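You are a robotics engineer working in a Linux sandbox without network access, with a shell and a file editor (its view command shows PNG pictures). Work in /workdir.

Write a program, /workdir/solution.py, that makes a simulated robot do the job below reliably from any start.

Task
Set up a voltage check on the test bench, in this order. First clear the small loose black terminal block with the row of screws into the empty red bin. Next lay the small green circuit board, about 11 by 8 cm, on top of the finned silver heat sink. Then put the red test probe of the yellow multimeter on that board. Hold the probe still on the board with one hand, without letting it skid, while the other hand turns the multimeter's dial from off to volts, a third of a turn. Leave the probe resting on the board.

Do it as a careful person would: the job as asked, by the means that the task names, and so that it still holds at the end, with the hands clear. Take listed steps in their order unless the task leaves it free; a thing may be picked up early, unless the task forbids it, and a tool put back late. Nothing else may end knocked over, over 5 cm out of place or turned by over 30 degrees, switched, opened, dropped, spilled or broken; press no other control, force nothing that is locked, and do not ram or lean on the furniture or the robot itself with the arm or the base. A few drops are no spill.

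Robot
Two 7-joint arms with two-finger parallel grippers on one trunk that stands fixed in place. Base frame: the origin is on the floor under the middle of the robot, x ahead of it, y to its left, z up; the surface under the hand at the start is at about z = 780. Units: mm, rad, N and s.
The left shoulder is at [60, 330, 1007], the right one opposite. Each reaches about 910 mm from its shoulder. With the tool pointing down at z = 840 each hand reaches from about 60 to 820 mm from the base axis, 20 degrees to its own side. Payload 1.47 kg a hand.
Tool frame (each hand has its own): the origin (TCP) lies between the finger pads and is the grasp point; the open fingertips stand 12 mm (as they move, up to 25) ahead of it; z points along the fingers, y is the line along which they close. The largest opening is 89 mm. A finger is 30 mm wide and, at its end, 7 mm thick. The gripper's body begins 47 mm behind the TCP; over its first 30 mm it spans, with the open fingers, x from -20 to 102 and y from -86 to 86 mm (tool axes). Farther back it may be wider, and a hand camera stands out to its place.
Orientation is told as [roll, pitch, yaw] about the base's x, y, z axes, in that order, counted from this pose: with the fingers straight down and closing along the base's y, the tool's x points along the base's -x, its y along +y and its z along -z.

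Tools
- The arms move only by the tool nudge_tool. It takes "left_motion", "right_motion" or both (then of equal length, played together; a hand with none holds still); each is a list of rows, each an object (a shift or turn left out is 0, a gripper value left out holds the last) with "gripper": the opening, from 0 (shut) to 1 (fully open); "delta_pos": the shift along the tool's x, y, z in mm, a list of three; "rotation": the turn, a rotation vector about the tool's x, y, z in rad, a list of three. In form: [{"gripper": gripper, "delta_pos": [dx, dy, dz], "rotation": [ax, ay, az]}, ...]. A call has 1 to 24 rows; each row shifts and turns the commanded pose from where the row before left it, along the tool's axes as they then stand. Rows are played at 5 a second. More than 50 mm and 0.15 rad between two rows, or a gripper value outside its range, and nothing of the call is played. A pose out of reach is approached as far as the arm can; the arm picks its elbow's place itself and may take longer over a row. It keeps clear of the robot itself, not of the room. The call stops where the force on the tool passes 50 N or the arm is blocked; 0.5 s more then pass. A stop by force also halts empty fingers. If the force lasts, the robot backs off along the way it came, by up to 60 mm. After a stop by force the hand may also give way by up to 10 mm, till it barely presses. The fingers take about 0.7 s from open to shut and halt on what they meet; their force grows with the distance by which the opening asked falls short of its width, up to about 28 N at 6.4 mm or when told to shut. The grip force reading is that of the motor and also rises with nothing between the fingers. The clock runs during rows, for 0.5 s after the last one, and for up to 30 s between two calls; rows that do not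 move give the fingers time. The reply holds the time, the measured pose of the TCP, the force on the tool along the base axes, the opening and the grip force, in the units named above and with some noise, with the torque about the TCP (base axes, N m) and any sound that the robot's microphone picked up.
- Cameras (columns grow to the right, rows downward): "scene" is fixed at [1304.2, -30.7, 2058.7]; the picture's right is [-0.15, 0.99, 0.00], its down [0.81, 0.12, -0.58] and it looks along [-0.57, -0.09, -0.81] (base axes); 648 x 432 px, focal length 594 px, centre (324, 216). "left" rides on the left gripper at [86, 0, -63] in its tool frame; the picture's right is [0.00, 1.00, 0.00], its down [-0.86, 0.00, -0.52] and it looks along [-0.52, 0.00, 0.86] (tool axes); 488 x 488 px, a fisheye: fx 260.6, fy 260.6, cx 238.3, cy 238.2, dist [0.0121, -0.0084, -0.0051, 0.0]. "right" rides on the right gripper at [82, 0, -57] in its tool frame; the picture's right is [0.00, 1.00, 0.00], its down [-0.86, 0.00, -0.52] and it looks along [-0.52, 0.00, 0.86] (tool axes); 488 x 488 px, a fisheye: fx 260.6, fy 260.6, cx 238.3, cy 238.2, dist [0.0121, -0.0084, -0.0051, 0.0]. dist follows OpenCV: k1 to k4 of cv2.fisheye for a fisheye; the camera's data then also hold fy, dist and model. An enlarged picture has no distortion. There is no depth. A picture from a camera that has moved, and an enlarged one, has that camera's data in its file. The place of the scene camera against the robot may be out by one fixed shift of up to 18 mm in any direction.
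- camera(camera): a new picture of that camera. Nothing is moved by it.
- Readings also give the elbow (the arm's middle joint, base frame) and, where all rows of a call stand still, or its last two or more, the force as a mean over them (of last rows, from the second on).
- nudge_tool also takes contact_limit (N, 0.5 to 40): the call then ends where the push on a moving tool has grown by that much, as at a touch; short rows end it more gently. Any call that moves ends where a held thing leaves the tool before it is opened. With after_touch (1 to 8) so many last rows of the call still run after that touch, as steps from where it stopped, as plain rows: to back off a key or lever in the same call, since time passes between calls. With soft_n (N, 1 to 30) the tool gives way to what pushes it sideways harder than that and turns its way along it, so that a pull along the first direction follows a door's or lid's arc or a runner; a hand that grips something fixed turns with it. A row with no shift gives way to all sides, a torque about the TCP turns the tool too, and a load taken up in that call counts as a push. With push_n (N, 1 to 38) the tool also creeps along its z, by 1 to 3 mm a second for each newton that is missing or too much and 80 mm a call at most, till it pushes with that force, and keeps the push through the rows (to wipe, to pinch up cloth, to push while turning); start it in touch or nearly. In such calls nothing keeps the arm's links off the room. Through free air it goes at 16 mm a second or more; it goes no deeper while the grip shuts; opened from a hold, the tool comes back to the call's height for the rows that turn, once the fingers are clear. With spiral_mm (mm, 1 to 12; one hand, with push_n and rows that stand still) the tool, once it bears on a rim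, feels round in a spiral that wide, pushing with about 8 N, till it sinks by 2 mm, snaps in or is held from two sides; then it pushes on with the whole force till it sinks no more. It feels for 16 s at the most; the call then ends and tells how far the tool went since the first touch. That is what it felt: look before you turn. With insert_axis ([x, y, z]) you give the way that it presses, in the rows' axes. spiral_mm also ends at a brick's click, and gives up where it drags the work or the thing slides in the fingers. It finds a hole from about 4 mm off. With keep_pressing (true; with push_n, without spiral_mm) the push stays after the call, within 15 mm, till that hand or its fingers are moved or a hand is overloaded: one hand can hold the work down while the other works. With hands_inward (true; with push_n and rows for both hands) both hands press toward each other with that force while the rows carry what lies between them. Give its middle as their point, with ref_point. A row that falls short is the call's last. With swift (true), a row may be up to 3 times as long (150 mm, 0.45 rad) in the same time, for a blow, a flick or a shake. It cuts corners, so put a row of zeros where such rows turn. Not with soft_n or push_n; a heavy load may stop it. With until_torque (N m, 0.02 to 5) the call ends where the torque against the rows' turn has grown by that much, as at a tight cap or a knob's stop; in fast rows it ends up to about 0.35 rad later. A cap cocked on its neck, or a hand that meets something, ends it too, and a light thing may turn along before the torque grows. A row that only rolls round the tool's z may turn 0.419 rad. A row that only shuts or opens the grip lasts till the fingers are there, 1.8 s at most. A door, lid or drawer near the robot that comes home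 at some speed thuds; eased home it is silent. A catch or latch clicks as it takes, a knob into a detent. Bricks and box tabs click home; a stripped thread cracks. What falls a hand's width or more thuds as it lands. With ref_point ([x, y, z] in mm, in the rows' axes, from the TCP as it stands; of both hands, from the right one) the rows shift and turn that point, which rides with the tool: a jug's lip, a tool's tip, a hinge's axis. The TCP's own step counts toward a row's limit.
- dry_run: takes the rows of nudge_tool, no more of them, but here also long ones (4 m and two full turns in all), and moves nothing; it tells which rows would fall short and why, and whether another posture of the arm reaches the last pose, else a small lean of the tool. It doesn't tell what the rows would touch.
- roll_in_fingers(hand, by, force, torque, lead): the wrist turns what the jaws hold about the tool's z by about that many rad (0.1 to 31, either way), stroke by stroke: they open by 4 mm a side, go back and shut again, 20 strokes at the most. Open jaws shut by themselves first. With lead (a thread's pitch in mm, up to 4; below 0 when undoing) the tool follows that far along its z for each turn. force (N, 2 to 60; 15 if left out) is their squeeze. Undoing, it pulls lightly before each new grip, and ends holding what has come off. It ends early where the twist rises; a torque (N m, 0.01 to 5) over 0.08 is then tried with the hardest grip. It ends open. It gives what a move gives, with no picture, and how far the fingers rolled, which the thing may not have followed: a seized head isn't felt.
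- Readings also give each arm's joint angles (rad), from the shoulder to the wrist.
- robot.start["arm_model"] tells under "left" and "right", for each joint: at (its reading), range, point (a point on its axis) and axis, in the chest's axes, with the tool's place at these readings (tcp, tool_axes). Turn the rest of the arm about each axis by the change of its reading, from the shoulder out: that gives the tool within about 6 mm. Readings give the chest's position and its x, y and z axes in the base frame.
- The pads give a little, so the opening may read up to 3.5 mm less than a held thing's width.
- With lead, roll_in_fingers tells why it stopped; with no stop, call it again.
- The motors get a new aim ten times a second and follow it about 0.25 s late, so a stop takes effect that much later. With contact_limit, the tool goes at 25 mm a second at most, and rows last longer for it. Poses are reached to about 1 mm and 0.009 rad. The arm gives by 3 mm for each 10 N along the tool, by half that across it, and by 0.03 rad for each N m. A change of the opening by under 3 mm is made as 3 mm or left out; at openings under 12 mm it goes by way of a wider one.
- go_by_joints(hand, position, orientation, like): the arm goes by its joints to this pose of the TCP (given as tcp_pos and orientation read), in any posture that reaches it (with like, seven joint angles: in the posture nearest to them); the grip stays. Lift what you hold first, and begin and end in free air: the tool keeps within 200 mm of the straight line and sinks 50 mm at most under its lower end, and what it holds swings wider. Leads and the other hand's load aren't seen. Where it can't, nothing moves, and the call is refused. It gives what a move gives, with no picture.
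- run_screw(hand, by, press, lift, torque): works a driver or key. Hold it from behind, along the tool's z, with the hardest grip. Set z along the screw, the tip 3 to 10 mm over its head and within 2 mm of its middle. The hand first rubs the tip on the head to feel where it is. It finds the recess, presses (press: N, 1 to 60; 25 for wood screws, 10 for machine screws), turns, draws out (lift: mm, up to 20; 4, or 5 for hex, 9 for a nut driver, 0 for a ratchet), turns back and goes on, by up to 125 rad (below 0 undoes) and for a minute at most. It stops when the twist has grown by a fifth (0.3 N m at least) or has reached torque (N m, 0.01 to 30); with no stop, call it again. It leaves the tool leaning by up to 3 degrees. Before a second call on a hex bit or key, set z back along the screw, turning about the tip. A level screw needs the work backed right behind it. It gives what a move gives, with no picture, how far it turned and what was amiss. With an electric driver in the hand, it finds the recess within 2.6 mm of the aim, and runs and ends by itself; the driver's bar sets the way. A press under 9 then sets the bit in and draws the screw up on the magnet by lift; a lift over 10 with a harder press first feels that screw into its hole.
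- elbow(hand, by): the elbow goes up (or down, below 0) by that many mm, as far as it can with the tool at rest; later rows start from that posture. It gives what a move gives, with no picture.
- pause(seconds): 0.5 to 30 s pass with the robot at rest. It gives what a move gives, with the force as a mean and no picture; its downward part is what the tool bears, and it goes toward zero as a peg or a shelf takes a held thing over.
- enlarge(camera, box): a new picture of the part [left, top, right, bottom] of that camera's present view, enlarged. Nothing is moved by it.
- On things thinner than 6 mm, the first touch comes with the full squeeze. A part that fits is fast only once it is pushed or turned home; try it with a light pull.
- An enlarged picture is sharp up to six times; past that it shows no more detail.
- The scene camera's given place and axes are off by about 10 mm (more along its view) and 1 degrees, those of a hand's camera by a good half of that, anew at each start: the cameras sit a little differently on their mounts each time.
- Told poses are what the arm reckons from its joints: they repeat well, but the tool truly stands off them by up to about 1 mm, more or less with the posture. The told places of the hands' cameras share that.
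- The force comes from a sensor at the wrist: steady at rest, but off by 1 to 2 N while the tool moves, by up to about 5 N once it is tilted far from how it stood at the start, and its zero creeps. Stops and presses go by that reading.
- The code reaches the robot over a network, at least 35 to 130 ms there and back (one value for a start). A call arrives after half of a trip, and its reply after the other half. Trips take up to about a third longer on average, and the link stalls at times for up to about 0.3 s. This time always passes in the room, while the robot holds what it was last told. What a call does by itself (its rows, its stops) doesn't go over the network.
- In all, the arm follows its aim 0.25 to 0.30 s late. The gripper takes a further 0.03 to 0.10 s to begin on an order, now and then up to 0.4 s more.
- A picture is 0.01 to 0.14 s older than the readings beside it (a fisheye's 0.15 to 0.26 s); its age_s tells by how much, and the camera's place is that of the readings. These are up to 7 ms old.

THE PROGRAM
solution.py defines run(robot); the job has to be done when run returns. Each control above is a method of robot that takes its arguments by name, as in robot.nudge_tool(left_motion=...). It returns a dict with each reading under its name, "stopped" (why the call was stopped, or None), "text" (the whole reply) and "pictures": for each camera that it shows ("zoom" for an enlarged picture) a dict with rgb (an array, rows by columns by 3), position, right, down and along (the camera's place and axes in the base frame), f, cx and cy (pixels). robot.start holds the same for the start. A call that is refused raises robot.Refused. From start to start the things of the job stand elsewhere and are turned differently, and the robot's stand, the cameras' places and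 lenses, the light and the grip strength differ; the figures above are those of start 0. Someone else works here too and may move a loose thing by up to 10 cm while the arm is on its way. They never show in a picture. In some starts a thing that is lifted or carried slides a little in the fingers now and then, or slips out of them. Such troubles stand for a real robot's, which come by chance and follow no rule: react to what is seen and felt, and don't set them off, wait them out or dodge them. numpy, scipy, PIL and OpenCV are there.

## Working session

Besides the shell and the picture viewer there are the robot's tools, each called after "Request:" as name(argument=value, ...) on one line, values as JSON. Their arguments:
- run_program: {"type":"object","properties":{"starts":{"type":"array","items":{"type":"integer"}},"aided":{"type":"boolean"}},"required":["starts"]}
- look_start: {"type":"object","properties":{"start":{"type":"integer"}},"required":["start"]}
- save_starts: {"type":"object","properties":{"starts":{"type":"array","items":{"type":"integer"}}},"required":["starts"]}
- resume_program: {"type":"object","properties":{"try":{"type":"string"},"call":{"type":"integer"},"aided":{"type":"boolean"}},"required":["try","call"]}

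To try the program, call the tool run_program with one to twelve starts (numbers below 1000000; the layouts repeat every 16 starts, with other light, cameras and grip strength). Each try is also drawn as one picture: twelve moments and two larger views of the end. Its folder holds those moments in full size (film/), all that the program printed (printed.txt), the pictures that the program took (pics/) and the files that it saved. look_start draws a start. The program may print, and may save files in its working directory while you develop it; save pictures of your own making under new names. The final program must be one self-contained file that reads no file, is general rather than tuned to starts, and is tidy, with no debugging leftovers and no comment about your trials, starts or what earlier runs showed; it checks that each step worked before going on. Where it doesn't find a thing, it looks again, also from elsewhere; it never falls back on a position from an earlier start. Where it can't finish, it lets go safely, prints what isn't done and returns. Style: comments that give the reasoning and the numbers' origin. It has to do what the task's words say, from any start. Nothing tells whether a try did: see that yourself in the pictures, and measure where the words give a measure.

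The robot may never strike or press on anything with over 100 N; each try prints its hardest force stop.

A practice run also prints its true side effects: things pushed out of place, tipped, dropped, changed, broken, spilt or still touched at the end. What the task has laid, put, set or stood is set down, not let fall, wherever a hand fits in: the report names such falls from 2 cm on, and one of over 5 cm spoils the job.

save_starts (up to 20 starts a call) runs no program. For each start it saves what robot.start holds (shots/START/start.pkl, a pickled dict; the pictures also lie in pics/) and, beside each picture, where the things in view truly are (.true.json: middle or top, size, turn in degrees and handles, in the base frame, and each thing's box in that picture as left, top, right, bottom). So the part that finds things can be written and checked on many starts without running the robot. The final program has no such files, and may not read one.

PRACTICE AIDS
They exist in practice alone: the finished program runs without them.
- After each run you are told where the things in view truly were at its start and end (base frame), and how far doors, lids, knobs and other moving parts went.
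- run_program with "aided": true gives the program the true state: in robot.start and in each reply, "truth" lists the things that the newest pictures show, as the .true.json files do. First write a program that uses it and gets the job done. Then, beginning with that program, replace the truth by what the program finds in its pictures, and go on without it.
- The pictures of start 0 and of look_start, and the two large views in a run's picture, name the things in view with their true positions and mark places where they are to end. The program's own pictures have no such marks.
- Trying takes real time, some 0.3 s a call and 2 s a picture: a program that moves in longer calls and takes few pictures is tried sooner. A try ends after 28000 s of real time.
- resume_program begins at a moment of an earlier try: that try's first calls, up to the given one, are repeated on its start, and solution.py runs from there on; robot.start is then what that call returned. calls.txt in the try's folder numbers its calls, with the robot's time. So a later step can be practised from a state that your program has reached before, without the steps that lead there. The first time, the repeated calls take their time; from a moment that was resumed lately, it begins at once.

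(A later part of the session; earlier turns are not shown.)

```bash
cd /workdir && ls runs/010_start47 runs/010_start47/film; grep -v picture runs/010_start47/log.txt | cut -c1-170
```

```text
runs/010_start47:
calls.txt
film
film.png
log.txt
pics
printed.txt
solution.py

runs/010_start47/film:
00_0s.png
01_11s.png
02_34s.png
03_50s.png
04_68s.png
05_80s.png
06_100s.png
07_112s.png
08_137s.png
09_154s.png
10_182s.png
11_194s.png
  33.5 #20 get_bearings [] -> None block(806,-493,780,48 m0.45 s1.00) board(682,-316,780,-16 m0.61 s1.00) probe(459,-155,780,-63 m0.76 s1.00) bin(508,-538,780,35 m0.90 s1
  33.5 #21 plan_move [block . [right] []] -> [P(2.0 right G(t90 l24 s0 k0 o89) block(508,-538,784,35 m0.00 s0.00)) True] 
  47.0 #23 find [block right] -> block(804,-493,780,48 m0.69 s1.00) 
  47.0 #24 plan_move [block . [right] []] -> [P(1.9 right G(t90 l24 s0 k0 o89) block(508,-538,784,35 m0.00 s0.00)) True] 
  49.6 #26 confirm [block right] -> True block(808,-497,780,48 m0.68 s1.00)
  53.9 #28 feel [(807,-496,807.0,138,24) 4] -> False right at (807,-496,806.3,138,24) o88.8 F[-0.7  0.3 -0.1]
  56.0 #29 set_fingers [0] -> None right at (807,-496,808.1,138,24) o69.9 F[-0.1 -0.2  2.6]
  57.2 #30 lift [right] -> None 
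  58.9 #31 STOP stopped in row 4 (right hand): the held thing left the tool; the commanded pose is now the measured one
  58.9 #31 aim [right bin . block(508,-538,784,35 m0.00 s0.00)] !! the right arm didn't get where it should (stopped in row 4 (right hand): the held thing left the tool; 
  60.7 #32 set_fingers [88.8] -> None right at (807,-496,900.2,138,24) o88.8 F[-1.1  0.2 -0.2]
  63.2 #34 recover [right] -> None 
  63.2 #35 plan_move [block . [right] []] -> [P(2.1 right G(t90 l24 s0 k0 o89) block(508,-538,784,35 m0.00 s0.00)) True] 
  65.2 #37 find [block right] -> block(812,-498,780,67 m0.83 s1.00) 
  65.2 #38 plan_move [block . [right] []] -> [P(1.8 right G(t90 l24 s0 k0 o89) block(508,-538,784,35 m0.00 s0.00)) True] 
  68.0 #40 confirm [block right] -> True block(811,-497,780,67 m0.68 s1.00)
  72.4 #42 feel [(810,-497,807.0,157,24) 4] -> False right at (810,-497,807.0,157,24) o88.8 F[-0.4 -0.4 -0.3]
  73.9 #43 set_fingers [0] -> None right at (810,-497,807.6,157,24) o69.9 F[-0.4 -0.5  0. ]
  75.1 #44 lift [right] -> None 
  79.8 #46 confirm [bin right] -> True bin(510,-537,780,34 m0.71 s0.81)
  79.8 #46 aim [right bin . block(508,-538,784,35 m0.00 s0.00)] -> block(510,-537,784,35 m0.00 s0.00) 
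  86.0 #48 feel [(509,-536,803.0,125,24) 2] -> True right at (510,-537,812.0,124,24) o69.9 F[-0.6  0.3  0.3]
  87.5 #49 set_fingers [88.8] -> None right at (509,-536,811.9,124,24) o88.8 F[-0.8  0.2  0.2]
  90.1 #52 find [block right] -> block(512,-540,780,32 m0.74 s1.00) 
  90.1 #53 plan_move [board . [right] []] -> [P(0.6 right G(t180 l0 s0 k0 o89) board(469,-293,816,-4 m0.00 s0.00)) True] 
  93.4 #55 find [board right] -> board(683,-317,780,-15 m0.64 s1.00) 
  93.4 #56 plan_move [board . [right] []] -> [P(0.6 right G(t180 l0 s0 k0 o89) board(469,-293,816,-4 m0.00 s0.00)) True] 
  95.8 #58 confirm [board right] -> True board(684,-316,780,-15 m0.77 s1.00)
  99.9 #60 feel [(684,-316,801.1,165,0) 4] -> False right at (684,-317,800.8,165,0) o88.8 F[-0.4  0.4  0.4]
 101.3 #61 set_fingers [0] -> None right at (684,-316,800.8,165,0) o74.8 F[-0.5  0.   0.3]
 102.5 #62 lift [right] -> None 
 106.4 #64 confirm [sink right] -> True sink(468,-292,780,-4 m0.71 s0.71)
 106.4 #64 aim [right sink . board(469,-293,816,-4 m0.00 s0.00)] -> board(468,-292,816,-4 m0.00 s0.00) 
 112.3 #66 feel [(468,-292,829.1,176,0) 2] -> True right at (469,-292,837.3,176,0) o74.8 F[-0.7 -0.1  1. ]
 113.7 #67 set_fingers [88.8] -> None right at (469,-292,837.3,176,0) o88.8 F[-0.2 -0.1  0.7]
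 116.2 #70 find [board right] -> board(468,-292,816,-4 m0.76 s1.00) 
 116.2 #71 plan_move [probe . [right left] []] -> [P(0.2 right G(t0 l0 s0 k0 o36) probe(465,-286,836,-64 m0.00 s0.00)) True] 
 122.2 #73 find [probe right] -> probe(459,-156,780,-64 m0.88 s1.00) 
 122.2 #74 plan_move [probe . [right] []] -> [P(0.2 right G(t0 l0 s0 k0 o36) probe(465,-286,836,-64 m0.00 s0.00)) True] 
 125.0 #76 confirm [probe right] -> True probe(459,-156,780,-64 m0.77 s1.00)
 128.7 #78 feel [(459,-156,807.2,-64,0) 4] -> False right at (459,-156,806.6,-63,-0) o35.7 F[-0.2 -0.1 -0.1]
 130.2 #79 set_fingers [0] -> None right at (459,-156,806.7,-63,-0) o13.2 F[-0.2  0.2 -0.1]
 131.4 #80 lift [right] -> None 
 135.1 #82 confirm [board right] -> True board(468,-293,816,-4 m0.81 s0.98)
 135.1 #82 aim [right board . probe(465,-286,836,-64 m0.00 s0.00)] -> probe(465,-287,836,-64 m0.00 s0.00) 
 140.9 #84 feel [(465,-287,855.2,-64,0) 2] -> True right at (465,-286,864.8,-64,0) o12.8 F[-0.3  0.1  1. ]
 142.7 #85 set_fingers [36] -> None right at (465,-287,864.6,-64,0) o35.9 F[-0.3  0.1 -0.1]
 145.3 #88 find [probe right] -> probe(463,-287,836,-63 m0.90 s1.00) 
 147.6 #90 find [probe right] -> probe(464,-287,836,-63 m0.89 s1.00) 
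 149.9 #92 confirm [probe right] -> True probe(466,-290,836,-63 m0.72 s1.00)
 153.6 #94 feel [(466,-290,863.2,-63,0) 4] -> False right at (466,-289,863.3,-63,0) o35.9 F[-0.6  0.2  0.2]
 155.2 #95 set_fingers [0] -> None right at (466,-289,863.6,-63,0) o13.2 F[-0.7  0.3  0.4]
 158.8 #97 probe_is_held [] -> True 
 163.2 #99 find [multimeter left] -> multimeter(528,224,780,13 m0.62 s1.00) 
 163.2 #100 read_dial [] -> [dial(513,220,822,132 m0.00 s0.00) 119.4] 
 165.4 #102 confirm [multimeter left] -> True multimeter(527,224,780,12 m0.62 s1.00)
 166.6 #103 probe_is_held [] -> True 
 170.8 #105 feel [(512,221,849.9,-168,0) 4] -> False left at (512,221,850.0,-168,0) o60.9 F[-0.1  0.1  0.4]
 172.1 #106 set_fingers [0] -> None left at (512,220,850.0,-168,0) o39.3 F[ 0.  -0.1  0.4]
 177.5 #108 set_fingers [61] -> None left at (512,221,850.0,73,-0) o61.1 F[-0.1  0.   0.2]
 181.7 #110 find [multimeter left] -> multimeter(526,223,780,11 m0.62 s1.00) 
 181.7 #111 read_dial [] -> [dial(512,220,822,12 m0.00 s0.00) 1.0] 
 183.8 #112 set_fingers [36] -> None right at (465,-289,862.3,-63,0) o35.9 F[-0.4  0.3  0.3]
 186.3 #115 find [probe right] -> probe(464,-286,836,-64 m0.89 s1.00) 
 186.3 #115 recover [left] -> None 
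 191.6 #116 recover [right] -> None 
```

View /workdir/runs/010_start47/film.png

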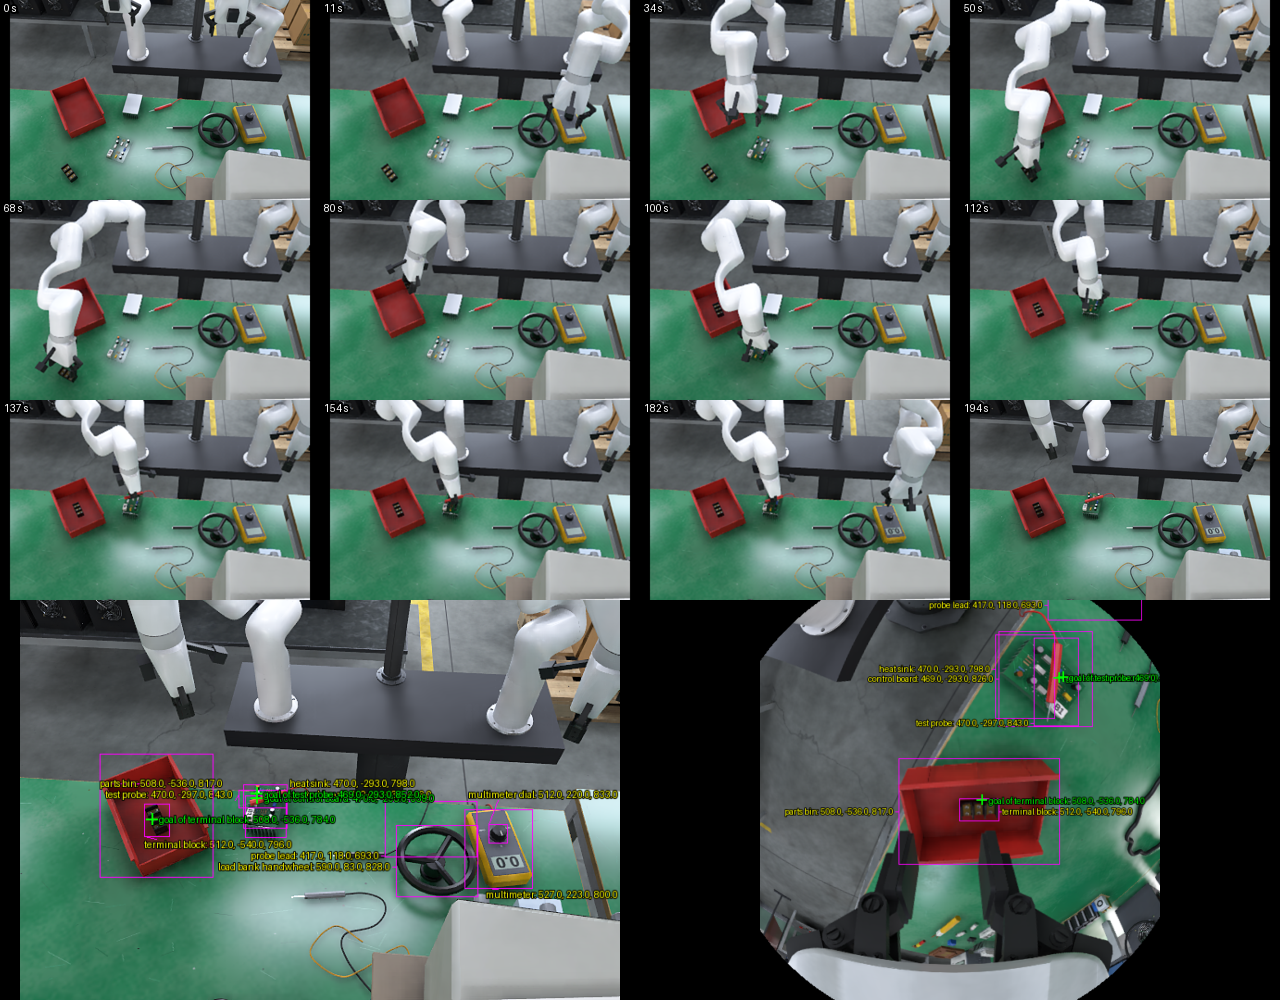

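```bash
cd /workdir && cat build.sh && wc -l src/*.py && cat src/a_head.py src/b_camera.py src/c_gripper.py
```

```text
#!/bin/sh
# ./build.sh [dbg] : concatenates src/ into solution.py (dbg appends the tracing)
cd /workdir; cat src/*.py > solution.py
[ "$1" = dbg ] && cat tmp/dbg.py >> solution.py
[ -n "$2" ] && cat "$2" >> solution.py
python3 -c "import ast;ast.parse(open('solution.py').read())"
   15 src/a_head.py
  224 src/b_camera.py
   42 src/c_gripper.py
  249 src/d_things.py
   77 src/e_clutter.py
  164 src/f_arm.py
  182 src/g_plan.py
  412 src/h_job.py
 1365 total
"""Voltage check on the test bench: block into the bin, board onto the heat sink,
red probe onto the board, and the dial to volts while the probe is held there.

Units are mm, N and degrees unless a name says otherwise; places are in the base frame.
"""
from dataclasses import dataclass, replace
from functools import cache, cached_property
from itertools import combinations, product

import cv2
import numpy as np
from scipy import ndimage, optimize
from scipy.spatial.transform import Rotation

BENCH = 780.0  # height of the bench top, from the robot's description


# ----------------------------------------------------------------------------- cameras

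FISHEYE_EDGE = 1.05  # rad off its axis; the image circle ends just beyond


class Grid:
    """A level raster over the bench: rows run along x, columns along y."""

    def __init__(self, low, high, step):
        self.low, self.step = np.array(low, float), step
        axes = [np.arange(a, b, step) for a, b in zip(low, high)]
        self.xy = np.stack(np.meshgrid(*axes, indexing="ij"), -1).astype(np.float32)
        self.shape = self.xy.shape[:2]

    def at(self, z):
        return np.dstack([self.xy, np.full(self.shape, z, np.float32)])

    def cell(self, xy):
        return (np.asarray(xy)[..., :2] - self.low) / self.step

    def place(self, cell):
        return self.low + np.asarray(cell) * self.step


class View:
    """One picture of a hand camera. `mount` is that camera's correction, shared by all its
    pictures: a shift (mm) and a rotation vector (rad) in the camera's axes. `load` is the
    thing in the hand, if any."""

    def __init__(self, picture, mount, tcp, tool_axes, opening, load=None):
        self.rgb = np.ascontiguousarray(picture["rgb"])
        self.mount, self.tcp, self.tool_axes, self.opening, self.load = mount, tcp, tool_axes, opening, load
        self.told_place = np.array(picture["position"], float)
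        told = np.column_stack([picture[k] for k in ("right", "down", "along")])
        self.told_axes = Rotation.from_matrix(told).as_matrix()
        self.focal = np.array([picture["f"], picture.get("fy", picture["f"])])
        self.centre = np.array([picture["cx"], picture["cy"]])
        self.dist = picture["dist"] if picture.get("model") == "fisheye" else None

    def pose(self, mount=None):
        mount = self.mount if mount is None else mount
        return (self.told_place + self.told_axes @ mount[:3],
                self.told_axes @ Rotation.from_rotvec(mount[3:]).as_matrix())

    def spread(self, angle):
        """How far from the picture's centre a ray at that angle lands, in focal lengths."""
        return np.tan(angle) if self.dist is None else angle * np.polyval([*self.dist[::-1], 1], angle ** 2)

    def project(self, points):
        """Pixels (column, row) of base-frame points."""
        place, axes = self.pose()
        q = (points - place) @ axes
        radius = np.hypot(q[..., 0], q[..., 1]) + 1e-9
        angle = np.arctan2(radius, q[..., 2])
        spread = self.spread(np.minimum(angle, 1.4))
        return (self.centre + self.focal * q[..., :2] * (spread / radius)[..., None]).astype(np.float32)

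    def sample(self, image, points):
        """Values of a per-pixel image at base-frame points; zero outside the picture."""
        pixels = self.project(points).reshape(-1, 2)
        width = min(len(pixels), 4096)  # remap takes its list in the shape of a picture
        values = cv2.remap(image, np.resize(pixels, (-(-len(pixels) // width), width, 2)), None, cv2.INTER_LINEAR)
        return values.reshape(-1, *image.shape[2:])[:len(pixels)].reshape(points.shape[:-1] + image.shape[2:])

    @cached_property
    def rays(self):
        """Direction of every second pixel, in the camera's axes."""
        rows, cols = self.rgb.shape[:2]
        flat = (np.dstack(np.meshgrid(np.arange(0, cols, 2), np.arange(0, rows, 2))) + 0.5 - self.centre) / self.focal
        spread = np.linalg.norm(flat, axis=-1) + 1e-9
        angles = np.linspace(0, 1.4, 141)
        angle = np.interp(spread, self.spread(angles), angles)
        return np.dstack([flat * (np.sin(angle) / spread)[..., None], np.cos(angle)])

    def per_pixel(self, per_ray):
        return cv2.resize(per_ray.astype(np.float32), self.rgb.shape[1::-1], interpolation=cv2.INTER_NEAREST)

    def misses(self, boxes, origin, axes, margin):
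        """1 for the pixels that look past all these boxes, which are given in that frame."""
        eye, eye_axes = self.pose()
        eye, inverse, past = (eye - origin) @ axes, 1 / (self.rays @ (eye_axes.T @ axes) + 1e-12), True
        for low, high in boxes:
            a, b = (low - margin - eye) * inverse, (high + margin - eye) * inverse
            past &= np.maximum(np.minimum(a, b).max(-1), 0) > np.maximum(a, b).min(-1)
        return self.per_pixel(past)

    def beside(self, thing):
        """1 for the pixels that look past a thing."""
        return self.misses([thing.kind.box], thing.foot, thing.axes, 5)

    @cached_property
    def clear(self):
        """1 where the picture shows the room, 0 where the camera's own gripper or its load is."""
        return (self.per_pixel(self.rays[..., 2] > np.cos(FISHEYE_EDGE)) * (self.beside(self.load) if self.load else 1)
                * self.misses(gripper_boxes(self.opening, with_camera=False), self.tcp, self.tool_axes, 1))

    @cached_property
    def colours(self):
        """The colour classes as layers, and `clear` as the last one."""
        return np.dstack(colour_maps(self.rgb) + [self.clear]).astype(np.float32)


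def fit_fingers(views):
    """Shifts the mount till the open fingers' known outline lies on their outline in the
    pictures. Returns the contrast found along it (about 0.5 when it fits)."""
    edges = [((-12, 44.4, 10.4), (10, 44.4, 10.4), (0, 0, 1)),  # from, to, outward; tool axes
             ((-15.3, 44.4, -22), (-15.3, 44.4, 8), (-1, 0, 0)),
             ((15, 51.6, -4), (15, 51.6, 8), (0, 1, 0)),
             ((15, 52.9, -25), (15, 52.9, -9), (0, 1, 0)),
             ((15, 46.5, 10.2), (15, 50, 10.2), (0, 0, 1))]
    view, mirrors = views[0], np.array([[[1, 1, 1]], [[1, -1, 1]]])
    outline = (np.vstack([np.linspace(a, b, 8) for a, b, _ in edges]) * mirrors).reshape(-1, 3)
    outward = (np.repeat([n for _, _, n in edges], 8, axis=0) * mirrors).reshape(-1, 3)
    outline, outward = view.tcp + outline @ view.tool_axes.T, outward @ view.tool_axes.T
    # The black fingers stay put in every picture while the room behind them changes.
    light = np.mean([v.rgb.max(-1) for v in views], 0).astype(np.float32)
    light = np.minimum(light / np.median(light), 1)

    def contrast(shift, image, gap):
        view.mount[:3] = shift
        return float(np.mean(view.sample(image, outline + gap * outward) - view.sample(image, outline - gap * outward)))

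    blurred = cv2.GaussianBlur(light, (0, 0), 3)
    steps = np.arange(-15, 16, 3.0)
    shift = max(product(steps, steps, steps), key=lambda s: contrast(s, blurred, 3))
    for image, gap in ((blurred, 2.5), (cv2.GaussianBlur(light, (0, 0), 1), 0.8)):
        shift = climb(lambda s: contrast(s, image, gap), shift, [gap] * 3)
    return contrast(shift, light, 2.5)


def climb(score, start, steps):
    """The nearest maximum of `score`, sought with first steps of the given sizes."""
    simplex = np.vstack([np.zeros(len(steps)), np.eye(len(steps))])
    found = optimize.minimize(lambda u: -score(start + u * steps), simplex[0], method="Nelder-Mead",
                              options=dict(initial_simplex=simplex, xatol=0.03, fatol=1e-4))
    return start + found.x * steps


def match_on_bench(first, second, grid, reach):
    """Places where two views, both laid flat on the bench plane, show the same detail."""
    flats, masks = [], []
    for view in (first, second):
        grey = cv2.cvtColor(view.rgb, cv2.COLOR_RGB2GRAY).astype(np.float32)
        flat = view.sample(grey, grid.at(BENCH))
        # Band-pass: grain and glare differ between views, scratches and edges don't.
        flats.append(cv2.GaussianBlur(flat, (0, 0), 0.8) - cv2.GaussianBlur(flat, (0, 0), 4))
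        seen = view.sample(view.clear, grid.at(BENCH)) > 0.99
        near = np.linalg.norm(grid.xy - view.pose()[0][:2], axis=-1) < 380
        masks.append(ndimage.binary_erosion(seen & near, iterations=14))
    half = 9
    both = masks[0] & masks[1]
    rim = half + reach + 1
    both[:rim] = both[-rim:] = both[:, :rim] = both[:, -rim:] = False
    corners = cv2.goodFeaturesToTrack(np.arcsinh(flats[0] / 3), 400, 0.005, 9,
                                      mask=both.astype(np.uint8), blockSize=9)
    pairs = []
    for col, row in np.zeros((0, 2), int) if corners is None else corners[:, 0].astype(int):
        patch = flats[0][row - half:row + half + 1, col - half:col + half + 1]
        area = flats[1][row - rim + 1:row + rim, col - rim + 1:col + rim]
        score = cv2.matchTemplate(area, patch, cv2.TM_CCOEFF_NORMED)
        r, c = np.unravel_index(score.argmax(), score.shape)
        if score[r, c] > 0.72 and 0 < r < 2 * reach and 0 < c < 2 * reach:
            shift = [r - reach + peak_offset(score[r - 1:r + 2, c]),
                     c - reach + peak_offset(score[r, c - 1:c + 2])]
            pairs.append([grid.place([row, col]), grid.place(np.add([row, col], shift))])
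    return np.array(pairs).reshape(-1, 2, 2)


def peak_offset(three):
    """Where the parabola through three samples peaks, counted from the middle one."""
    return 0.5 * (three[0] - three[2]) / min(three[0] - 2 * three[1] + three[2], -1e-9)


def calibrate(views, grid):
    """Finds the shared mount correction of a hand's views; False if the fingers don't show.

    The mount is off by several mm, about as much as the jaws clear the board by. The
    fingers pin the camera near the TCP. Its turn, which counts farther off, follows
    from details on the bench: they must land at the same place from every view.
    """
    mount = views[0].mount
    mount[:] = 0
    if fit_fingers(views) < 0.2:
        return False

    def tcp_seen(guess):
        place, axes = views[0].pose(guess)
        return (views[0].tcp - place) @ axes

    anchor, sights = tcp_seen(mount), []
    for pair in combinations(views, 2):
        spots = match_on_bench(*pair, grid, 9)
        rays = [(np.c_[spots[:, k], np.full(len(spots), BENCH)] - view.pose()[0]) @ view.pose()[1]
                for k, view in enumerate(pair)]
        sights.append((pair, rays))

    def gaps(guess):
        """Per detail, the gap across and along the way that its height would shift it."""
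        found = []
        for pair, rays in sights:
            hits, slopes = [], []
            for view, ray in zip(pair, rays):
                place, axes = view.pose(guess)
                ray = ray @ axes.T
                slopes.append(ray[:, :2] / ray[:, 2:])
                hits.append(place[:2] + slopes[-1] * (BENCH - place[2]))
            way, gap = slopes[0] - slopes[1], hits[0] - hits[1]
            way /= np.linalg.norm(way, axis=1, keepdims=True)
            found += [way[:, 0] * gap[:, 1] - way[:, 1] * gap[:, 0], 0.3 * (way * gap).sum(1)]
        return np.concatenate(found)

    def misfit(guess, scale):
        # Stray matches count little; the fingers are good to 0.3 mm, the mount's turn to 0.008 rad.
        gap = gaps(guess) / scale
        return np.r_[0.5 * np.sign(gap) * np.sqrt(np.log1p(gap ** 2)),
                     (tcp_seen(guess) - anchor) / 0.3, guess[3:] / 0.008]

    for scale in (3, 1):
        mount[:] = optimize.least_squares(misfit, mount.copy(), x_scale=[1] * 3 + [0.01] * 3, args=(scale,)).x
    for view in views:
        view.__dict__.pop("clear", None)
    return True


# ----------------------------------------------------------------------------- the hand's shape

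FULL_OPENING = 88.8


def tip_ahead(opening):
    """How far the fingertips stand ahead of the TCP; they swing on 12 to 25 mm arcs."""
    return float(np.interp(opening, [0, 25, 44, 60, 75, FULL_OPENING], [24.2, 24.7, 23.6, 21.2, 17.1, 12.1]))


def gripper_boxes(opening, with_camera=True):
    """The hand as boxes (low corner, high corner) in tool axes, measured from its outline."""
    tip, gap = tip_ahead(opening), opening / 2
    knuckle = 0.36 * opening + 56
    right_side = [((-15, gap, tip - 8), (15, gap + 7, tip)),
                  ((-15, gap, tip - 42), (15, gap + 8, tip - 8)),
                  ((-9, gap, tip - 42), (9, gap + 14, tip - 8)),
                  ((-15, gap - 3, tip - 52), (15, gap + 22, tip - 42)),
                  ((-15, gap - 12, tip - 62), (15, (gap + 22 + knuckle) / 2, tip - 52)),
                  ((-10, gap - 20, -90), (10, knuckle, tip - 62))]
    boxes = right_side + [((a[0], -b[1], a[2]), (b[0], -a[1], b[2])) for a, b in right_side]
    boxes += [((-21, -53, -80), (21, 53, -47)), ((-36, -54, -250), (34, 54, -80))]
    if with_camera:
        boxes += [((72, -17, -100), (112, 17, -47)), ((30, -8, -135), (80, 8, -85)),
                  ((-62, -55, -125), (-30, 55, -76))]
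    return [(np.array(low, float), np.array(high, float)) for low, high in boxes]


def box_surface(low, high, step):
    """Points at most `step` apart all over a box's faces."""
    axes = [np.linspace(a, b, max(2, int(np.ceil((b - a) / step)) + 1)) for a, b in zip(low, high)]
    points = np.stack(np.meshgrid(*axes, indexing="ij"), -1).reshape(-1, 3)
    return points[((points == low) | (points == high)).any(1)]


@cache
def hand_surface(opening):
    """Points on the part of the hand that can meet things on the bench, in tool axes."""
    points = np.vstack([box_surface(low, high, 6 if high[2] > -45 else 10) for low, high in gripper_boxes(opening)])
    return points[points[:, 2] > -190]
```

```bash
cd /workdir && cat src/d_things.py src/e_clutter.py
```

```text
# ----------------------------------------------------------------------------- finding things

GREEN, RED, YELLOW, BLUE, PALE, DARK, LIGHT = range(7)


def ramp(value, zero, one):
    return np.clip((value - zero) / (one - zero), 0, 1)


def colour_maps(rgb):
    """How much each pixel is of each colour class, 0 to 1. Hues are ratios and lightness is
    counted against the bench's own green, so exposure and colour cast hardly matter."""
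    r, g, b = cv2.split(cv2.GaussianBlur(rgb.astype(np.float32), (0, 0), 0.8))
    top = np.maximum(np.maximum(r, g), b)
    over_red, over_blue = (g - r) / (top + 20), (g - b) / (top + 20)
    bench = (over_red > 0.2) & (over_blue > 0.1)
    light = top / (np.median(g[bench]) if bench.sum() > 500 else 120)
    green = ramp(over_red, 0.10, 0.26) * ramp(over_blue, 0.0, 0.08)
    red = ramp(over_red, -0.18, -0.42) * ramp(over_blue, 0.25, 0.15)
    return [green, red,
            ramp(over_blue, 0.14, 0.30) * ramp(over_red, 0.12, -0.04) * ramp(over_red, -0.55, -0.40),
            ramp(over_blue, -0.10, -0.28),
            ramp(np.maximum(np.abs(over_red), np.abs(over_blue)), 0.24, 0.09) * ramp(light, 0.55, 0.95),
            ramp(light, 0.95, 0.6) * (1 - green) * (1 - red),
            ramp(np.log2(light + 0.01), -1.2, 1.0)]


@dataclass(frozen=True)
class Cue:
    """Points of a thing (x along it, z up from its foot) that show a colour, and points next
    to them that don't. Where the side walls have that colour too, `walls` gives each point's
    outward direction: seen from that side, the outline runs along the foot instead of the top.
    `strict` weighs the colour against the thing where it shows outside."""
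    colour: int
    inside: np.ndarray
    outside: np.ndarray
    weight: float = 1.0
    walls: np.ndarray = None
    strict: float = 1.0


def rim(x, y, z, length, width, gap, count):
    """Points along a rectangle's sides, `gap` outside of them, with their outward directions."""
    along = np.linspace(-0.42, 0.42, count)
    across = np.linspace(-0.3, 0.3, max(1, round(count * width / length)) + 1)
    points = np.array([(t * length, side * (width / 2 + gap), 0, side) for side in (-1, 1) for t in along]
                      + [(side * (length / 2 + gap), t * width, side, 0) for side in (-1, 1) for t in across])
    return np.c_[points[:, :2] + (x, y), np.full(len(points), z)], points[:, 2:]


def patch(colour, x, y, z, length, width, gap, weight=1.0, count=6, solid=False, strict=1.0):
    """A rectangle of one colour on a different ground; `solid` if its sides share the colour."""
    inside, outward = rim(x, y, z, length, width, -min(gap, 0.3 * width), count)
    return Cue(colour, inside, rim(x, y, z, length, width, gap, count)[0], weight, outward if solid else None, strict)


def stripe(colour, start, end, z, beside, weight):
    """A thin line of one colour along a thing's axis, with none of it `beside` mm to each side."""
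    inside = np.array([(x, 0, z) for x in np.linspace(start, end, 4)] * 2)
    return Cue(colour, inside, inside + np.repeat([(0, beside, 0), (0, -beside, 0)], 4, axis=0), weight)


def swapped(cue):
    """The same outline where the colour is that of the ground."""
    return replace(cue, inside=cue.outside, outside=cue.inside)


# The looks of the things; all sizes are measured from the hand cameras' pictures.

def block_cues(gap):
    """Three brass plates in a black body."""
    plates = [patch(YELLOW, x, 0, 16.5, 15, 25, gap + 1, 0.5, 3) for x in (-22, 0, 22)]
    return plates + [patch(DARK, 0, 0, 23.5, 68, 27, gap, 1.5, solid=True)]


def board_cues(gap):
    """The board is green on green, so it is known by its parts: cans, relays and a white box."""
    cans = [patch(PALE, x, y, 20, 8, 8, gap, 0.5, 2) for x, y in ((-38, 21.5), (-19, -21), (19.5, 21.5), (39.5, 21.5))]
    relays = [patch(PALE, x, y, 15, 16, 7.5, gap, 1, 3) for x, y in ((-19, 0.5), (-19, 21), (0.5, -20.5))]
    return cans + relays + [patch(BLUE, 0, 21, 15, 15, 7, gap, 1.5, 3), patch(YELLOW, 38.5, 0.5, 15, 14, 7, gap, 1.5, 3),
                            patch(PALE, 37, -25, 20, 29, 17, gap, 1.5, 4)]


def sink_cues(gap):
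    return [patch(PALE, 0, 0, 36, 110, 70, gap, 2, 8), swapped(patch(GREEN, 0, 0, 36, 110, 70, gap, 1, 8))]


def bin_cues(gap):
    """A red box whose front wall is cut down to 42 mm."""
    cue = patch(RED, 0, 0, 75, 240, 160, gap, 1, 12, solid=True)
    for points in (cue.inside, cue.outside):
        points[cue.walls[:, 0] > 0, 2] = 42
    return [cue]


def probe_cues(gap):
    """Both edges have to show, or one edge of any wide red thing would pass for half a probe.
    Its x points to the metal tip, away from the lead."""
    shoulders = np.array([(end, side, 0) for end in (-1, 1) for side in (-1, 1)])
    return [patch(RED, 0, 0, 7, 86, 13.5, gap, 1, 10, strict=2),
            Cue(RED, shoulders * (43 - gap, 4.5, 0) + (0, 0, 7), shoulders * (43 + gap, 4.5, 0) + (0, 0, 7), 0.25),
            stripe(RED, -46, -52, 6, 8, 0.06), swapped(stripe(GREEN, 50, 66, 7, 5, 0.06))]


def meter_cues(gap):
    return [swapped(patch(YELLOW, 0, 0, 42, 159, 77, min(gap, 3), 2, 10)), patch(LIGHT, 52, 0, 42, 32, 63, gap),
            swapped(patch(LIGHT, DIAL_OFFSET, 0, 55, 36, 36, gap + 4, 0.5))]


@dataclass(frozen=True)
class Kind:
    """A kind of thing: its box, its looks, the least match that counts as found (about midway
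    between true and false likenesses), and after how many degrees it looks the same."""
    name: str
    size: tuple
    cues: object = None
    least: float = 0.0
    period: int = 360
    nose: float = 0.0  # what sticks out beyond the box, along its x

    @property
    def box(self):
        length, width, height = self.size
        return np.array([-length / 2, -width / 2, 0]), np.array([length / 2 + self.nose, width / 2, height])


DIAL_OFFSET = -15.0  # the dial's axis along the meter, whose x points to its display
BLOCK = Kind("terminal block", (70, 30, 24), block_cues, 0.3, 180)
BIN = Kind("red bin", (240, 160, 75), bin_cues, 0.45)
BOARD = Kind("circuit board", (110, 75, 20), board_cues, 0.33)
SINK = Kind("heat sink", (110, 70, 36), sink_cues, 0.5, 180)
PROBE = Kind("red probe", (86, 13.5, 13.5), probe_cues, 0.4, nose=27)
METER = Kind("multimeter", (180, 94, 42), meter_cues, 0.35)


def direction(degrees):
    return np.array([np.cos(np.radians(degrees)), np.sin(np.radians(degrees)), 0])


def wrap(degrees, period=360):
    return (degrees + period / 2) % period - period / 2


@dataclass(frozen=True)
class Thing:
    """A thing lying level: the middle of its foot, the heading of its x, how well it matched
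    its looks, and what share of them the pictures showed."""
    kind: Kind
    foot: np.ndarray
    heading: float
    match: float = 0.0
    seen: float = 0.0

    @property
    def axes(self):
        return np.column_stack([direction(self.heading), direction(self.heading + 90), (0, 0, 1)])

    @property
    def top(self):
        return self.foot[2] + self.kind.size[2]

    def world(self, points):
        return self.foot + np.asarray(points, float) @ self.axes.T

    def local(self, points):
        return (points - self.foot) @ self.axes

    def covers(self, points, margin):
        """Which points lie over or under it, with its outline grown by `margin`."""
        low, high = self.kind.box
        flat = self.local(points)[..., :2]
        return ((flat > low[:2] - margin) & (flat < high[:2] + margin)).all(-1)


class Template:
    """A kind's cues as one weighted list of points. Edges are tested at several `gaps` (mm)
    at once, which makes the match peak at the true pose instead of being flat around it."""

    def __init__(self, kind, gaps):
        cues = [cue for gap in gaps for cue in kind.cues(gap)]
        counts = [len(cue.inside) for cue in cues]
        self.points = np.array([np.vstack([getattr(cue, side) for cue in cues]) for side in ("inside", "outside")])
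        self.walls = np.vstack([np.zeros((len(cue.inside), 2)) if cue.walls is None else cue.walls for cue in cues])
        self.colour = np.repeat([cue.colour for cue in cues], counts)
        self.strict = np.repeat([cue.strict for cue in cues], counts)
        self.weight = np.repeat([cue.weight / len(cue.inside) for cue in cues], counts) / sum(cue.weight for cue in cues)

    def rate(self, thing, views):
        """`thing` with its match: 1 for a perfect likeness, 0 for none or where no view shows it."""
        found, seen = 0, 0
        for view in views:
            eye = thing.local(view.pose()[0])
            points = self.points.copy()
            points[:, ((eye[:2] - points[0, :, :2]) * self.walls).sum(1) > 0, 2] = 0
            values = view.sample(view.colours, thing.world(points))
            shown = values[:, np.arange(len(self.colour)), self.colour]
            trust = values[..., -1].min(0) * (300 / np.linalg.norm(eye)) ** 3  # near views are sharper
            found, seen = found + trust * (shown[0] - self.strict * shown[1]), seen + trust
        weight = self.weight / np.maximum(seen, 0.1)
        return replace(thing, match=float(weight @ found), seen=float(weight @ seen))


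def refine(thing, views, reach=6):
    """The best match within about `reach` mm of `thing`, first on wide edges and then on narrow ones."""
    def posed(guess):
        return replace(thing, foot=np.array([guess[0], guess[1], thing.foot[2]]), heading=guess[2])

    guess = np.array([*thing.foot[:2], thing.heading])
    for widest in (reach, 3):
        template, step = Template(thing.kind, np.linspace(0.2, 1, 4) * widest), widest / 2
        guess = climb(lambda g: template.rate(posed(g), views).match, guess, [step, step, 120 * step / thing.kind.size[0]])
    return Template(thing.kind, [3]).rate(posed(guess), views)


def search(kind, views, grid, level):
    """The best few places in `grid` for a thing of this kind that stands at height `level`.

    The views are laid flat at the thing's height and its template is slid over them. That
    smears a tall thing by about a fifth of its height, so its edges start that wide.
    """
    smear = max(4, kind.size[2] / 5)
    template = Template(kind, [smear])
    plane = grid.at(level + np.average(template.points[0, :, 2], weights=template.weight))
    found, seen = 0, 0
    for view in views:
        values = view.sample(view.colours, plane)
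        trust = values[..., -1:] * (300 / np.linalg.norm(plane - view.pose()[0], axis=-1, keepdims=True)) ** 3
        found, seen = found + trust * values, seen + trust
    colours = cv2.GaussianBlur((found / np.maximum(seen, 0.1)).astype(np.float32), (0, 0), smear / grid.step / 2)
    half = int(np.linalg.norm(template.points[..., :2], axis=-1).max() / grid.step) + 2
    headings = np.arange(0, kind.period, min(10, np.degrees(2 * smear / grid.step / half)))
    scores = np.zeros((len(headings), *grid.shape), np.float32)
    for score, heading in zip(scores, headings):
        cells = (Thing(kind, np.zeros(3), heading).world(template.points)[..., :2] / grid.step).round().astype(int) + half
        for colour in set(template.colour):
            kernel, own = np.zeros((2 * half + 1,) * 2, np.float32), template.colour == colour
            for side, weight in enumerate((template.weight, -template.weight * template.strict)):
                np.add.at(kernel, tuple(cells[side, own].T), weight[own])
            score += cv2.filter2D(np.ascontiguousarray(colours[..., colour]), -1, kernel, borderType=cv2.BORDER_CONSTANT)
    best, things = scores.max(0), []
    for _ in range(3):
        cell = np.unravel_index(best.argmax(), best.shape)
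        foot, heading = np.array([*grid.place(cell), level]), headings[scores[:, cell[0], cell[1]].argmax()]
        ends = [refine(Thing(kind, foot, heading + turn), views, 1.5 * smear) for turn in range(0, kind.period, 180)]
        things.append(max(ends, key=lambda thing: thing.match))
        best[np.linalg.norm(grid.xy - foot[:2], axis=-1) < 0.4 * kind.size[0]] = -9
    return sorted(things, key=lambda thing: -thing.match)


# ----------------------------------------------------------------------------- what is in the way

AREA = Grid((270, -840), (990, 510), 3)  # all that the hands can reach, and a hand's width more
BIN_WALL, BIN_FLOOR = 6.0, 4.0


class Clutter:
    """What else stands on the bench, found by carving a lattice of points: where a picture
    shows bare bench, the whole ray to it is empty. A point that was never cleared is solid
    once enough pictures showed something there that no known thing accounts for."""
    LAYER, LAYERS = 6, 25  # up to 150 mm, which the hands stay above when they travel

    def __init__(self, views):
        green = np.max([view.sample(view.colours[..., GREEN] * view.clear, AREA.at(BENCH)) for view in views], 0)
        self.front_edge = AREA.xy[np.argmax(green.mean(1) > 0.3), 0, 0]
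        points = np.vstack([AREA.at(BENCH + (k + 0.5) * self.LAYER).reshape(-1, 3) for k in range(self.LAYERS)])
        self.points = points[points[:, 0] > self.front_edge]
        self.sightings = np.zeros(len(self.points), np.int8)

    def carve(self, view, things):
        # One pixel of margin, and near rays only, so that small camera errors don't eat thin things.
        bare, red = (cv2.erode(view.colours[..., colour] * view.clear, np.ones((3, 3))) for colour in (GREEN, RED))
        strange = np.prod([view.beside(thing) for thing in things] + [view.clear, 1 - view.colours[..., GREEN]], axis=0)
        eye = view.pose()[0]
        near = np.flatnonzero(np.linalg.norm(self.points - eye.astype(np.float32), axis=1) < 560)
        points = self.points[near]
        bare, red, strange = view.sample(np.dstack([bare, red, strange]), points).T > 0.8
        # A ray that passes the bench's front edge shows the floor, which is nothing strange.
        landing = eye[0] + (points[:, 0] - eye[0]) * (eye[2] - BENCH) / np.maximum(eye[2] - points[:, 2], 1)
        self.sightings[near] += strange & (landing > self.front_edge + 10)
        empty = near[bare | (red & (points[:, 2] > BENCH + BIN.size[2]))]  # no red thing tops the bin
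        self.points, self.sightings = np.delete(self.points, empty, 0), np.delete(self.sightings, empty)

    def relief(self, things):
        """The heights of all that is solid, with these known things put in as their boxes."""
        # The higher a point, the likelier it is that rays to unrelated things cross there.
        points = self.points[self.sightings > np.digitize(self.points[:, 2] - BENCH, [12, 70])]
        solid = np.zeros((*AREA.shape, self.LAYERS), bool)
        solid[(*AREA.cell(points).round().astype(int).T, ((points[:, 2] - BENCH) / self.LAYER).astype(int))] = True
        # Such crossings are specks that hang in the air; real things are large or stand on the bench.
        lumps, _ = ndimage.label(solid)
        real = np.bincount(lumps.ravel()) > 800
        real[lumps[..., 0]] = True
        heights = ((solid & real[lumps]) * np.arange(1, self.LAYERS + 1)).max(-1) * np.float32(self.LAYER)
        # What is low and under 12 mm wide is a lead: it gives way, so it counts as one layer only.
        leads = (heights <= 30) & (ndimage.grey_opening(heights, 4) < heights)
        heights[leads] = np.maximum(ndimage.grey_opening(heights, 4), self.LAYER)[leads]
        for thing in things:
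            inside = thing.covers(AREA.at(0), 0)
            if thing.kind is BIN:
                inside &= ~thing.covers(AREA.at(0), -BIN_WALL)
            heights[inside] = np.maximum(heights[inside], thing.top - BENCH)
        return Relief(heights.astype(np.float32))


class Relief:
    """A height map, grown by several margins, that tells how crowded a place is. Since it has
    no overhangs, whatever fits at a place can also go straight up from there."""
    PRICES = {0: 8.0, 3: 3.0, 6: 1.5, 12: 0.7, 21: 0.2}  # margin: cost of cutting well into it

    def __init__(self, heights):
        layers = []
        for margin in self.PRICES:
            size = 2 * round(margin / AREA.step) + 1
            grown = cv2.dilate(heights, cv2.getStructuringElement(cv2.MORPH_ELLIPSE, (size, size)))
            layers.append(BENCH + grown + margin / 2 * (grown > Clutter.LAYER))  # leads give way and need no headroom
        self.grown = np.dstack(layers)

    def depths(self, points):
        """Per margin, how far the deepest of the points lies under the map."""
        cells = np.clip(AREA.cell(points).round().astype(int), 0, np.subtract(AREA.shape, 1))
        return (self.grown[cells[:, 0], cells[:, 1]] - points[:, 2:]).max(0)

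    def crowding(self, points):
        return float(ramp(self.depths(points), 0, 15) @ list(self.PRICES.values()))
```

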